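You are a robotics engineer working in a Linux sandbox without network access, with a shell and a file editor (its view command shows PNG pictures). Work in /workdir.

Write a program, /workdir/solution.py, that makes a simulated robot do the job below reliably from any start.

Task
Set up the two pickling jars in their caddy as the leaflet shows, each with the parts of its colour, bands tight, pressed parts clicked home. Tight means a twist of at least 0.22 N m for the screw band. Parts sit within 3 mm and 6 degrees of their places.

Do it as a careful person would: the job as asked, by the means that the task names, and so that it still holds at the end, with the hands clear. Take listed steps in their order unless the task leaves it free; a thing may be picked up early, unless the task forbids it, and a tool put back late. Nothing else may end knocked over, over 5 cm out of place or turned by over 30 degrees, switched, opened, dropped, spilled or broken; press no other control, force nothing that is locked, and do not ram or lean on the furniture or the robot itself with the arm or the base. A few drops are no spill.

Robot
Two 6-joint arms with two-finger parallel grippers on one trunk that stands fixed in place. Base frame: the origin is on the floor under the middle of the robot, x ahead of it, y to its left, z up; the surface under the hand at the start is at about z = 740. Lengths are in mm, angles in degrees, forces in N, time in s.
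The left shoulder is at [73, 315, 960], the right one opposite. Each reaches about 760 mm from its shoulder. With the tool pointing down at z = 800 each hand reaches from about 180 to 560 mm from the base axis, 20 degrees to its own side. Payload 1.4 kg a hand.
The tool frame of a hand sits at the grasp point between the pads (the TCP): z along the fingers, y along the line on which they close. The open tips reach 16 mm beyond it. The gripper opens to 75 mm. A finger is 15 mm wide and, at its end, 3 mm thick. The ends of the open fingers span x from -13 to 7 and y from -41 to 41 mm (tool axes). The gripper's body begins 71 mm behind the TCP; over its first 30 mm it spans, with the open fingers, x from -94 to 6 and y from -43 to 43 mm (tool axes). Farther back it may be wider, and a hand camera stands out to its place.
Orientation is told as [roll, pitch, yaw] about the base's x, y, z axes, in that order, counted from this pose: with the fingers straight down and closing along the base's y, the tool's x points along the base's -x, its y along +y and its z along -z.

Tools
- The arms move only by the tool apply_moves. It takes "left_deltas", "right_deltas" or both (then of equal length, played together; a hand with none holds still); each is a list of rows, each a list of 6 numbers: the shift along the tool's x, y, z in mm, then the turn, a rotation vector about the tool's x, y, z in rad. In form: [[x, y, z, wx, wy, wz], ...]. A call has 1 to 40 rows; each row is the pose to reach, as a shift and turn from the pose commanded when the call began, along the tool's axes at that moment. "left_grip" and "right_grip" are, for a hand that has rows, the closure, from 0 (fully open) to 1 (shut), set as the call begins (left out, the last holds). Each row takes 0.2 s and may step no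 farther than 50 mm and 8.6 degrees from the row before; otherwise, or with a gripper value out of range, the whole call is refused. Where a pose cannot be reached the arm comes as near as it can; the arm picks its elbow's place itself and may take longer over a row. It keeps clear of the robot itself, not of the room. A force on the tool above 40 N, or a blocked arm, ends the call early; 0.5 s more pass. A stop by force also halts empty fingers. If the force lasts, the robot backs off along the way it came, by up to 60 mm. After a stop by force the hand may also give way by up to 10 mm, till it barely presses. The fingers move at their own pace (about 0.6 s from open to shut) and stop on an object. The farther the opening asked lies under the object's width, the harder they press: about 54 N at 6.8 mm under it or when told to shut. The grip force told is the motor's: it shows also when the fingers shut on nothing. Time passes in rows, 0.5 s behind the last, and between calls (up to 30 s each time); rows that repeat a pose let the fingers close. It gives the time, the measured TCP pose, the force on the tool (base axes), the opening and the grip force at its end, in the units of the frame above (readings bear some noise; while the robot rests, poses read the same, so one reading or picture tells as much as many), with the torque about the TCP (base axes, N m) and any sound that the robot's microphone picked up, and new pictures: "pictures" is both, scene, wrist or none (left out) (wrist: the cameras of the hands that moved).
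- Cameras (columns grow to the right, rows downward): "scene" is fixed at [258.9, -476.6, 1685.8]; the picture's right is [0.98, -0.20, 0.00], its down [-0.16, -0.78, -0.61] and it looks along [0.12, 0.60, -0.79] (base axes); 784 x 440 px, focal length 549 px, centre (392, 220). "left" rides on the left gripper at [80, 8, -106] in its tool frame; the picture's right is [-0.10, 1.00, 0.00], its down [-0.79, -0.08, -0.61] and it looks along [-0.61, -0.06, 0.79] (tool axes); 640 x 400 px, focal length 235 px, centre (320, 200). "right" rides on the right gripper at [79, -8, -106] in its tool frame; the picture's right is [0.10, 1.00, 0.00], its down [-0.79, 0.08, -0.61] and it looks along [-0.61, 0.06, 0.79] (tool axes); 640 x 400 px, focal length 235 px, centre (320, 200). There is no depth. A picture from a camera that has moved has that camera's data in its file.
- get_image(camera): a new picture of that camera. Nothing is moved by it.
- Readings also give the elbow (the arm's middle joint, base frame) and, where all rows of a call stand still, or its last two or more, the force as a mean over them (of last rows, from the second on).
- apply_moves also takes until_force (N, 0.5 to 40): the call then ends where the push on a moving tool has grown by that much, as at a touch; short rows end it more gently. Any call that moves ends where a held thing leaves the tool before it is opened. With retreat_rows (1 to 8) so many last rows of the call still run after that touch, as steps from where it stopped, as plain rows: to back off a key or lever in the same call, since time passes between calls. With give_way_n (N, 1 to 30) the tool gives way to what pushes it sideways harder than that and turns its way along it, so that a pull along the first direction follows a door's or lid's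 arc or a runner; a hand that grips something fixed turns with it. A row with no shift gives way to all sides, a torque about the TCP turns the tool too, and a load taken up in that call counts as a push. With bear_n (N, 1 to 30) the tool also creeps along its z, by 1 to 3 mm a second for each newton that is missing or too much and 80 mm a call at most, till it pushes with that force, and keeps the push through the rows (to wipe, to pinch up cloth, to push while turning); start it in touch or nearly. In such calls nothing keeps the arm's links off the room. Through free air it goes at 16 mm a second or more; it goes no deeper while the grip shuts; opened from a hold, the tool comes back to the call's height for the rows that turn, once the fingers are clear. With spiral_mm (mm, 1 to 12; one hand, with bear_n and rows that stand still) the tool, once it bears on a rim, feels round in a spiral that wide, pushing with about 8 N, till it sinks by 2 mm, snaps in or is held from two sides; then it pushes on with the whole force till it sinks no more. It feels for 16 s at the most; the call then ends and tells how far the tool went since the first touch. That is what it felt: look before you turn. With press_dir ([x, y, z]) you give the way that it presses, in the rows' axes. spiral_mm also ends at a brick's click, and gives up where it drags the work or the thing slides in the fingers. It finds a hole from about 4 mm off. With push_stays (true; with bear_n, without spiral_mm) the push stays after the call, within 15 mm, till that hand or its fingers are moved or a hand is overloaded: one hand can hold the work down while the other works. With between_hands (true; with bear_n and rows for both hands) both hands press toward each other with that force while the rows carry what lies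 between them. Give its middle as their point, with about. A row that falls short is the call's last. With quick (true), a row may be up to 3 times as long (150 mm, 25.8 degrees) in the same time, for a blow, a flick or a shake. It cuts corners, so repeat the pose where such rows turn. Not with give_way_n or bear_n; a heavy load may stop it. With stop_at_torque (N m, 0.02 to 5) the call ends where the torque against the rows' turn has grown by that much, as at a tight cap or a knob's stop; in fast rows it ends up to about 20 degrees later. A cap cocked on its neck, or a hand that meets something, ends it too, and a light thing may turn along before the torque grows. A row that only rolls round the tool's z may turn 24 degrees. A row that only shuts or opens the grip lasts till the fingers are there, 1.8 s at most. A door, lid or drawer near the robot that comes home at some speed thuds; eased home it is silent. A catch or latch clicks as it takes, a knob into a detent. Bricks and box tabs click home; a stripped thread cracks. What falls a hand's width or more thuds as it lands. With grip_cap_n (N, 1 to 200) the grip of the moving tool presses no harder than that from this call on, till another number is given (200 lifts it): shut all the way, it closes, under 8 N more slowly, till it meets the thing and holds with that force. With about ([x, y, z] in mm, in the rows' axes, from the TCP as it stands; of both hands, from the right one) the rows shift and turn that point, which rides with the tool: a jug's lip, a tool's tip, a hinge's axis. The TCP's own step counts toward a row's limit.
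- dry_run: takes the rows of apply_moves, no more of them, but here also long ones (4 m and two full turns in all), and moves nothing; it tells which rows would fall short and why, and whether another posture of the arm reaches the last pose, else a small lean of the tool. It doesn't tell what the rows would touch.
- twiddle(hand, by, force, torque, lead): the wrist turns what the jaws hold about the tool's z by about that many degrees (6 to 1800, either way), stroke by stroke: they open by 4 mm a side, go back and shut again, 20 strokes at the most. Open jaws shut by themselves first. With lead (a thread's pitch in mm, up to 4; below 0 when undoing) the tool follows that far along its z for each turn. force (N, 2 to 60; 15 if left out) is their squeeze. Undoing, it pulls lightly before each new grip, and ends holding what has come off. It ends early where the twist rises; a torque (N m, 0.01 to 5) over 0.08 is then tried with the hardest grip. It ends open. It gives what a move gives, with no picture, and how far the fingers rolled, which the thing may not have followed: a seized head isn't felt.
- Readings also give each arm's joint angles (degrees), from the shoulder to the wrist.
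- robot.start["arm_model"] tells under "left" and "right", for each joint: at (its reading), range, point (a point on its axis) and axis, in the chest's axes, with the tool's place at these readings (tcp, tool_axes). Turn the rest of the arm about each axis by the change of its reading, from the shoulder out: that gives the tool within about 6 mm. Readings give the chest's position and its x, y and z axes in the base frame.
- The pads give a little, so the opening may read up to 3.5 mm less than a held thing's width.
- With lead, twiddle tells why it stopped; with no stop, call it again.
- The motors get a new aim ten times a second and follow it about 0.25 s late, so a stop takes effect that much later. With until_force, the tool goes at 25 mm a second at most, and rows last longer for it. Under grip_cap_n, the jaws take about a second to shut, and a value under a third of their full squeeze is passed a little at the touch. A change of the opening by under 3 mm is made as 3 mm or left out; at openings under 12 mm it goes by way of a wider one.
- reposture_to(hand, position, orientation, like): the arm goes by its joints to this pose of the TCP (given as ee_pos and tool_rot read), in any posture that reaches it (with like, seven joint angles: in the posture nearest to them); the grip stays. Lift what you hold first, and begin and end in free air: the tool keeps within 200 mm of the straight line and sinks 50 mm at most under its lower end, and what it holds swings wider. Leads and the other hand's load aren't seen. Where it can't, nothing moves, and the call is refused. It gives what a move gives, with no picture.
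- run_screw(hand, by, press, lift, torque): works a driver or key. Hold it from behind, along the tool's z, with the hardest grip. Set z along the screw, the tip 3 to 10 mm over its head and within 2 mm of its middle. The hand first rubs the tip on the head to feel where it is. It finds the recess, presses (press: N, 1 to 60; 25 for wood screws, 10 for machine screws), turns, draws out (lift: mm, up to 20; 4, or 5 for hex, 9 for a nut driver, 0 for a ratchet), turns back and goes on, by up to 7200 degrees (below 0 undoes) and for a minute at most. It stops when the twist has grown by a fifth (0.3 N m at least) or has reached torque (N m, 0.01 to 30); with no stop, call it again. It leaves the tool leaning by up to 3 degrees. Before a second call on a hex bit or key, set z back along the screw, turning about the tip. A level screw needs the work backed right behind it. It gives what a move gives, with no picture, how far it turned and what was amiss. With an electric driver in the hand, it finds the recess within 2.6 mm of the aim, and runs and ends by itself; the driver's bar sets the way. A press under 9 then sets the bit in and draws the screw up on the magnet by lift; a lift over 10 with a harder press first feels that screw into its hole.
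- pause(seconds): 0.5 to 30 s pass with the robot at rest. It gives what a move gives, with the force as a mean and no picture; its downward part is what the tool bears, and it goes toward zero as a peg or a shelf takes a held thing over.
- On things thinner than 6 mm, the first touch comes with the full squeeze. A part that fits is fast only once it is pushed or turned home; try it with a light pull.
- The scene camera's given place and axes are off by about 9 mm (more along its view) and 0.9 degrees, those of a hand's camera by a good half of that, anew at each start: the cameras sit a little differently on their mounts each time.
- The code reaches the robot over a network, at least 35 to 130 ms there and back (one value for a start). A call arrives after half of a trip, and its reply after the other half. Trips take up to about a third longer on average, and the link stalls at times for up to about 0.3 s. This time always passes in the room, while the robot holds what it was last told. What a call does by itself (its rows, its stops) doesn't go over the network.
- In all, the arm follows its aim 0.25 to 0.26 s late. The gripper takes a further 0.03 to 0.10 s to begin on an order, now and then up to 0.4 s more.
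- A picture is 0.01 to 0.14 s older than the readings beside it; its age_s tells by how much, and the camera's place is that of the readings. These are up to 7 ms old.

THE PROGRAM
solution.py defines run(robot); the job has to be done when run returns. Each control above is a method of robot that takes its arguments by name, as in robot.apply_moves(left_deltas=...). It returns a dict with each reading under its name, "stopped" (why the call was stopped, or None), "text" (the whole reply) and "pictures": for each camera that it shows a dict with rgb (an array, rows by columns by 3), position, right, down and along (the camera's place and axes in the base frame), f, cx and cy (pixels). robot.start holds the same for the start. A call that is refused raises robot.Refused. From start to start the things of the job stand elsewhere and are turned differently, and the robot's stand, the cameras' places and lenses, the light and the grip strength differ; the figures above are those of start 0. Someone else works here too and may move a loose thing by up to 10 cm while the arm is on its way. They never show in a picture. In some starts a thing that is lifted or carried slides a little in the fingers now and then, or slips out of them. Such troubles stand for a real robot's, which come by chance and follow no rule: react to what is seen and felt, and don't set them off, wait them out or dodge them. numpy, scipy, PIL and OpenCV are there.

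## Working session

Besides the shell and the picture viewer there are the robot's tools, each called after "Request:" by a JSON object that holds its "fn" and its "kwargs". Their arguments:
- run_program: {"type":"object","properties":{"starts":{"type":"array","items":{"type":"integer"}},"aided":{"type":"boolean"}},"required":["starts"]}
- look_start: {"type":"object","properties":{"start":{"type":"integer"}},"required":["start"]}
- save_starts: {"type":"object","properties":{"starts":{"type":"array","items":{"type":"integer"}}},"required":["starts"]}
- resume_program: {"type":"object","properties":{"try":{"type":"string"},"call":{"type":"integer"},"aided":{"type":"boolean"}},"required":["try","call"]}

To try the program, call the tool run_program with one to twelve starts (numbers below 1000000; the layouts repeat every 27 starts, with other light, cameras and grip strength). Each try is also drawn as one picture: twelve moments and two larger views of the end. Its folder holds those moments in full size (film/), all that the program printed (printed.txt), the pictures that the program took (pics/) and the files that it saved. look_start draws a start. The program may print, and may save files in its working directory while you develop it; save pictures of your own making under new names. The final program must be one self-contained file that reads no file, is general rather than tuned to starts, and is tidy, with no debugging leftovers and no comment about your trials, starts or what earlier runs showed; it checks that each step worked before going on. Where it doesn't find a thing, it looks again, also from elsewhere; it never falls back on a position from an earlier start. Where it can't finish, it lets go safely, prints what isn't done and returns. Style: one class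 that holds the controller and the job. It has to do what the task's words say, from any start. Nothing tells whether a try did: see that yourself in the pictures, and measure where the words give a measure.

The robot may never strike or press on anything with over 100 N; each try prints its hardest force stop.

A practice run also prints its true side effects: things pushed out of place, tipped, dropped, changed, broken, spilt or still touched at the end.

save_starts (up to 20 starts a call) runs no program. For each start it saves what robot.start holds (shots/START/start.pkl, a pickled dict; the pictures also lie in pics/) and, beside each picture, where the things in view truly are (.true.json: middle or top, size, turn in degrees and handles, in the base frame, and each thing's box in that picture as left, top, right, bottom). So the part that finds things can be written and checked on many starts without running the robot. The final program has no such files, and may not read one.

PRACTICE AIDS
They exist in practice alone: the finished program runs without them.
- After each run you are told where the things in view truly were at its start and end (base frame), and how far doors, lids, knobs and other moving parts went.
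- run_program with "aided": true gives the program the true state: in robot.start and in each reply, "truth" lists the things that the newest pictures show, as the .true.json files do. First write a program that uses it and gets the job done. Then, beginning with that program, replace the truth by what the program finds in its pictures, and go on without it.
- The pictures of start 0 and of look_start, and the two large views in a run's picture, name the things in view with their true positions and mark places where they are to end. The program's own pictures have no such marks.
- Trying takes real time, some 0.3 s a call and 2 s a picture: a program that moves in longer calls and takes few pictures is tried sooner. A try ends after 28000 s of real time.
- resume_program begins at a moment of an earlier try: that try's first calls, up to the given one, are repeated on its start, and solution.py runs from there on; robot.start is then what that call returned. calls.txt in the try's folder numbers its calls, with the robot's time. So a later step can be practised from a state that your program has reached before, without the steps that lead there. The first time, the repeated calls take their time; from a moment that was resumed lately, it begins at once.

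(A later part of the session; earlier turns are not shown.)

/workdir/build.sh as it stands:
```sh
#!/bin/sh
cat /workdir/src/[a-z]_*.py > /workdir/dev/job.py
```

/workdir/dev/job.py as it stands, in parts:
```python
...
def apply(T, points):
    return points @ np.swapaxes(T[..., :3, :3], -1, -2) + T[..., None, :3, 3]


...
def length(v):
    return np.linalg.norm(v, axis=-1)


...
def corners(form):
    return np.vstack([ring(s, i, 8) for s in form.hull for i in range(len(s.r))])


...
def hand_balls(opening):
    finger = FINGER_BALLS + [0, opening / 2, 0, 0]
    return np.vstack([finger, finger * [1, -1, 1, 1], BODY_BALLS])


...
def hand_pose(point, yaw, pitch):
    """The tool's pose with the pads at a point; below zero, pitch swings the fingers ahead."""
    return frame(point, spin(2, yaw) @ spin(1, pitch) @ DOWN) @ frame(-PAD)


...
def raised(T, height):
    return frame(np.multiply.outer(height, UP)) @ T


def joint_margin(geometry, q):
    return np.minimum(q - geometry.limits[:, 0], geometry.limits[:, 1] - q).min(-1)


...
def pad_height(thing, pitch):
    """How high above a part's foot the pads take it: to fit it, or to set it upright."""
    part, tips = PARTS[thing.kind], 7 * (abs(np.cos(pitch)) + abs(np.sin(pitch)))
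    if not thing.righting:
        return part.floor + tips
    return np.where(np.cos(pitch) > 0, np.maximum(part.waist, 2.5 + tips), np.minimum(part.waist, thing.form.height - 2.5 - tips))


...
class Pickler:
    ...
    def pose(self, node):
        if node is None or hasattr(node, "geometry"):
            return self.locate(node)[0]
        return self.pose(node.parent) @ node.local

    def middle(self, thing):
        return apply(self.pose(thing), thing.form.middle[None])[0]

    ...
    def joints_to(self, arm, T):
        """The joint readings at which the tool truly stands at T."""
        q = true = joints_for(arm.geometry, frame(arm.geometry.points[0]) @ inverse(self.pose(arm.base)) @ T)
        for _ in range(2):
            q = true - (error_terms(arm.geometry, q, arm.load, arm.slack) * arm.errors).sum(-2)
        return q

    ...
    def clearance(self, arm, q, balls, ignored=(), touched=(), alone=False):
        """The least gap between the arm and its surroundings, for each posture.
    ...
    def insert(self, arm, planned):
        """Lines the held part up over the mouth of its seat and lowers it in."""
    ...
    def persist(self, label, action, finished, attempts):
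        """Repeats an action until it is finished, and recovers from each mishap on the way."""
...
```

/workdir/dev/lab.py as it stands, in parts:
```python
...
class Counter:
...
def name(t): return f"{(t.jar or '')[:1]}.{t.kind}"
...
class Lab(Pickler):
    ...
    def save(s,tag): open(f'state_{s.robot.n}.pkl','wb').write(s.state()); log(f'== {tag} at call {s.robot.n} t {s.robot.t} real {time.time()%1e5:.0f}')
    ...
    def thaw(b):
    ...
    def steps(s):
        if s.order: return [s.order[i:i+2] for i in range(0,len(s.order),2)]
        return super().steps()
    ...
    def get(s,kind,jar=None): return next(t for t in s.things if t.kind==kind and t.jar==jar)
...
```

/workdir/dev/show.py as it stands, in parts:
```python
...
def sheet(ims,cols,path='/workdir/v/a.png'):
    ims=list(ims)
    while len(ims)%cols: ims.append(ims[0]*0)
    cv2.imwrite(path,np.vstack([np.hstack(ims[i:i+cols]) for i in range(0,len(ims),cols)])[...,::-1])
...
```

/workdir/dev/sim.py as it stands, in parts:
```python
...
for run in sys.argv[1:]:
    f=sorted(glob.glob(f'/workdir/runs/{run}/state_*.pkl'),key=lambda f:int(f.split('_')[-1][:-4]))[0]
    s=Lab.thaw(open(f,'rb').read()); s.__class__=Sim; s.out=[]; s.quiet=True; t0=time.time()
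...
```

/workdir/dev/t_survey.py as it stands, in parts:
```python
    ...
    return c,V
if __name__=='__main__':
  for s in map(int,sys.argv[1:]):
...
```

```bash
cd /workdir; cat > dev/why.py <<'E'
from lab import *
def first(run):
    f=sorted(glob.glob(f'/workdir/runs/{run}/state_*.pkl'),key=lambda f:int(f.split('_')[-1][:-4]))[0]
    s=Lab.thaw(open(f,'rb').read()); s.order=[]; s.order=sum(s.steps(),[]); s.quiet=True; return s
def plot(s,k=.55):
    im=np.full((int(900*k),int(1700*k),3),255,np.uint8); px=lambda P:np.int32(np.c_[(850-P[:,1])*k,(950-P[:,0])*k])
    for t in s.things:
        if t.known:
            P=px(apply(s.pose(t),corners(t.form))); cv2.fillConvexPoly(im,cv2.convexHull(P),{'purple':(150,0,150),'orange':(255,140,0)}.get(t.jar if t.kind not in PLAIN else 0,(170,150,120))); cv2.putText(im,t.kind[:4],tuple(P.mean(0).astype(int).tolist()),0,.4,(0,0,0))
    cv2.polylines(im,[px(apply(s.leaflet,LEAFLET))],True,(0,0,255))
    for a in s.arms:
        c=px(s.pose(a.base)[None,:3,3])[0]; cv2.circle(im,tuple(c.tolist()),4,(0,0,0),-1); cv2.circle(im,tuple(c.tolist()),int(660*k),(200,200,200))
    return im
if __name__=='__main__':
  ims=[]
  for arg in sys.argv[1:]:
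    run,nm=arg.split(':'); s=first(run); t=next(t for t in s.things if name(t)==nm); t.width=PARTS[t.kind].width; ims.append(plot(s))
    for arm in s.arms:
        rows=[]
        for yaw in range(-180,180,5):
            for p in range(-60,1,5):
                T=hand_pose(s.pose(t)[:3,3]+pad_height(t,np.radians(p))*UP,np.radians(yaw),np.radians(p))
                q=s.joints_to(arm,raised(T,np.array([0,35.]))); m=np.degrees(joint_margin(arm.geometry,q).min())
                if m>4:
                    b=hand_balls(min(t.width+16,75)); g=s.clearance(arm,q,b,[t],[None],True).min()
                    who=[name(o) for o in s.things if o is not t and s.clearance(arm,q,b,[x for x in s.things if x is not o],[None],True).min()<g+.01]
                    rows.append((round(g,1),round(m,1),yaw,p,who if len(who)<3 else 'env'))
        print(arg,arm.side,'r',length((s.middle(t)-s.pose(arm.base)[:3,3])[:2]).round(),sorted(rows,reverse=True)[:5])
  sheet(ims,2)
E
python3 dev/why.py 025_start3:p.grommet 024_start13:o.band 024_start25:o.band 025_start2:o.cap | sed 's/np.float64//g'
```

```text
025_start3:p.grommet left r 787.0 []
025_start3:p.grommet right r 657.0 [((-1.2), (8.1), 15, -40, ['.caddy']), ((-1.2), (6.7), 20, -40, ['.caddy']), ((-1.3), (7.8), 10, -40, ['.caddy']), ((-1.3), (5.6), 5, -40, ['.caddy']), ((-14.1), (25.9), 25, -45, ['.caddy'])]
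024_start13:o.band left r 729.0 []
024_start13:o.band right r 644.0 [((7.8), (13.8), 55, -45, ['.caddy']), ((-0.4), (28.3), 55, -50, 'env'), ((-0.4), (19.9), 60, -50, 'env'), ((-3.5), (22.1), 50, -45, ['.caddy']), ((-4.3), (8.5), 45, -40, ['.caddy'])]
024_start25:o.band left r 1003.0 []
024_start25:o.band right r 722.0 [((-27.1), (9.9), -5, -60, 'env'), ((-27.1), (9.8), -10, -60, 'env'), ((-27.1), (7.8), 0, -60, 'env'), ((-27.1), (7.3), -15, -60, 'env')]
025_start2:o.cap left r 695.0 [((-0.9), (4.0), -35, -50, ['.block']), ((-4.4), (6.4), -40, -50, ['.block']), ((-10.4), (6.2), -45, -50, ['o.weight']), ((-13.7), (24.4), -40, -55, 'env'), ((-13.7), (23.4), -35, -55, 'env')]
025_start2:o.cap right r 546.0 [((33.8), (13.8), 90, -35, ['o.airlock']), ((33.7), (24.4), 85, -35, ['.block']), ((32.5), (32.0), 80, -35, ['.block']), ((32.5), (19.4), 85, -30, ['.block']), ((32.4), (8.8), 90, -30, ['o.airlock'])]
```

View /workdir/v/a.png

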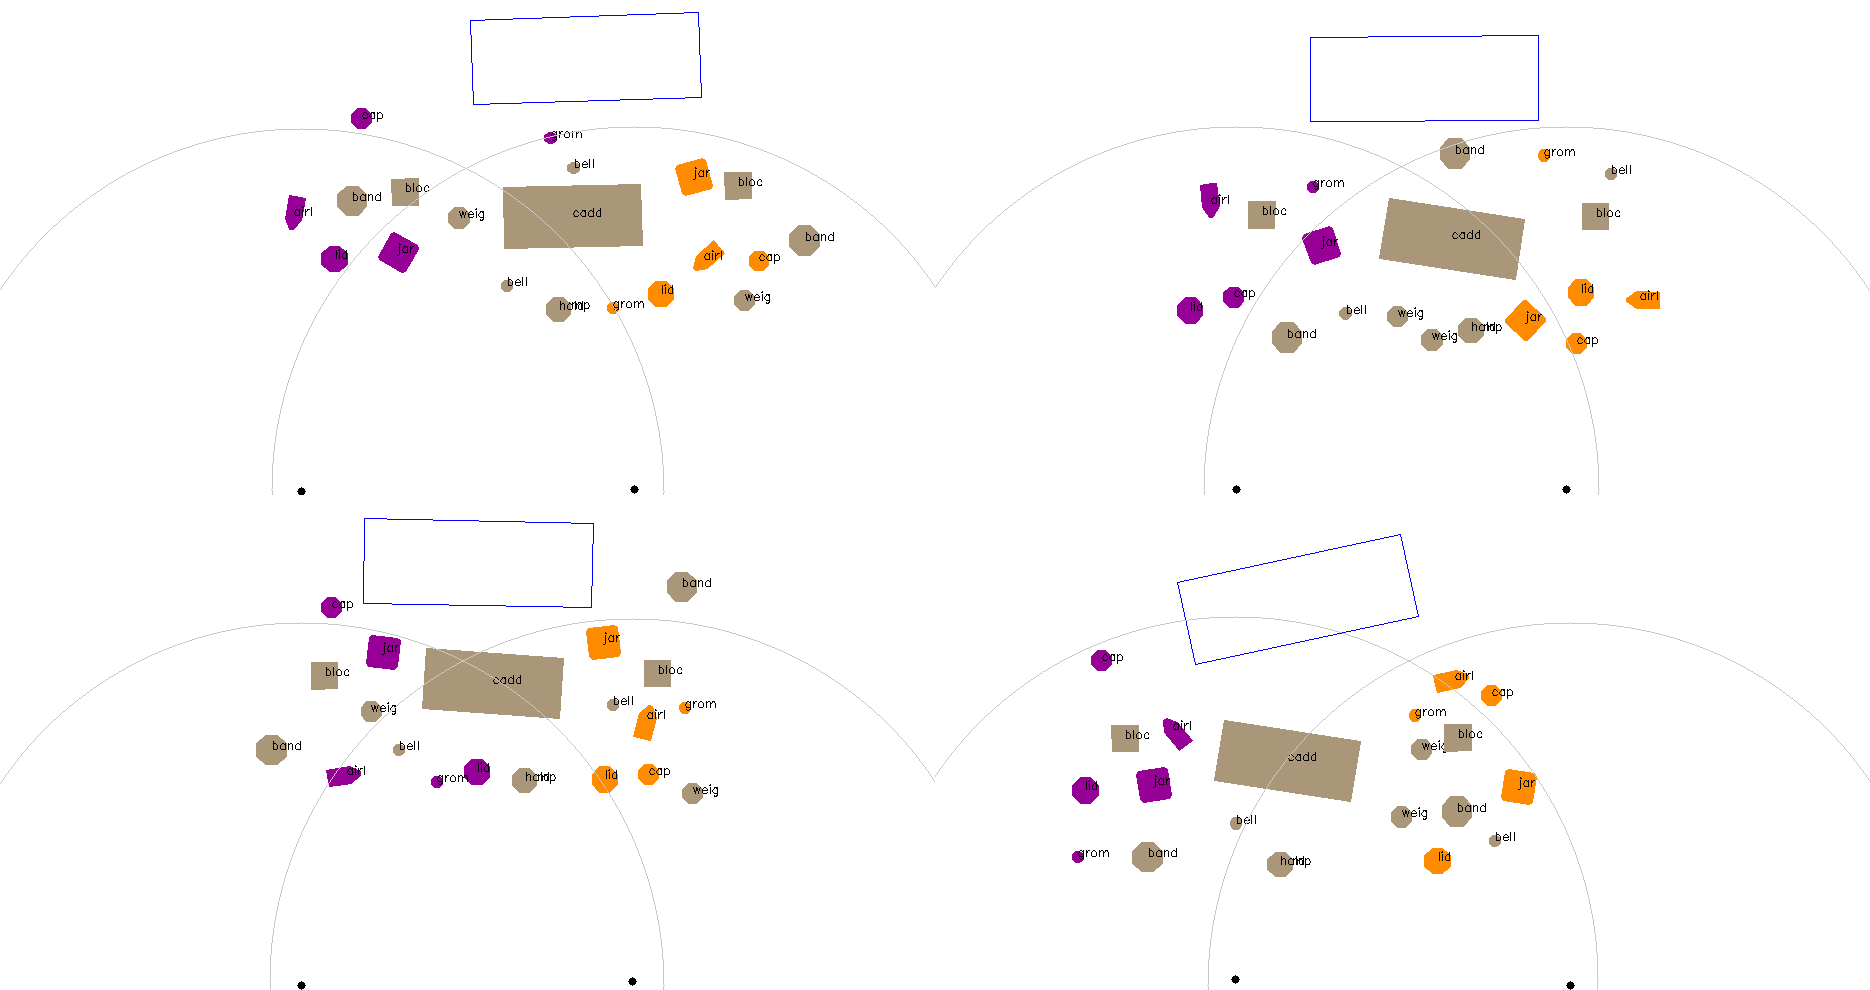

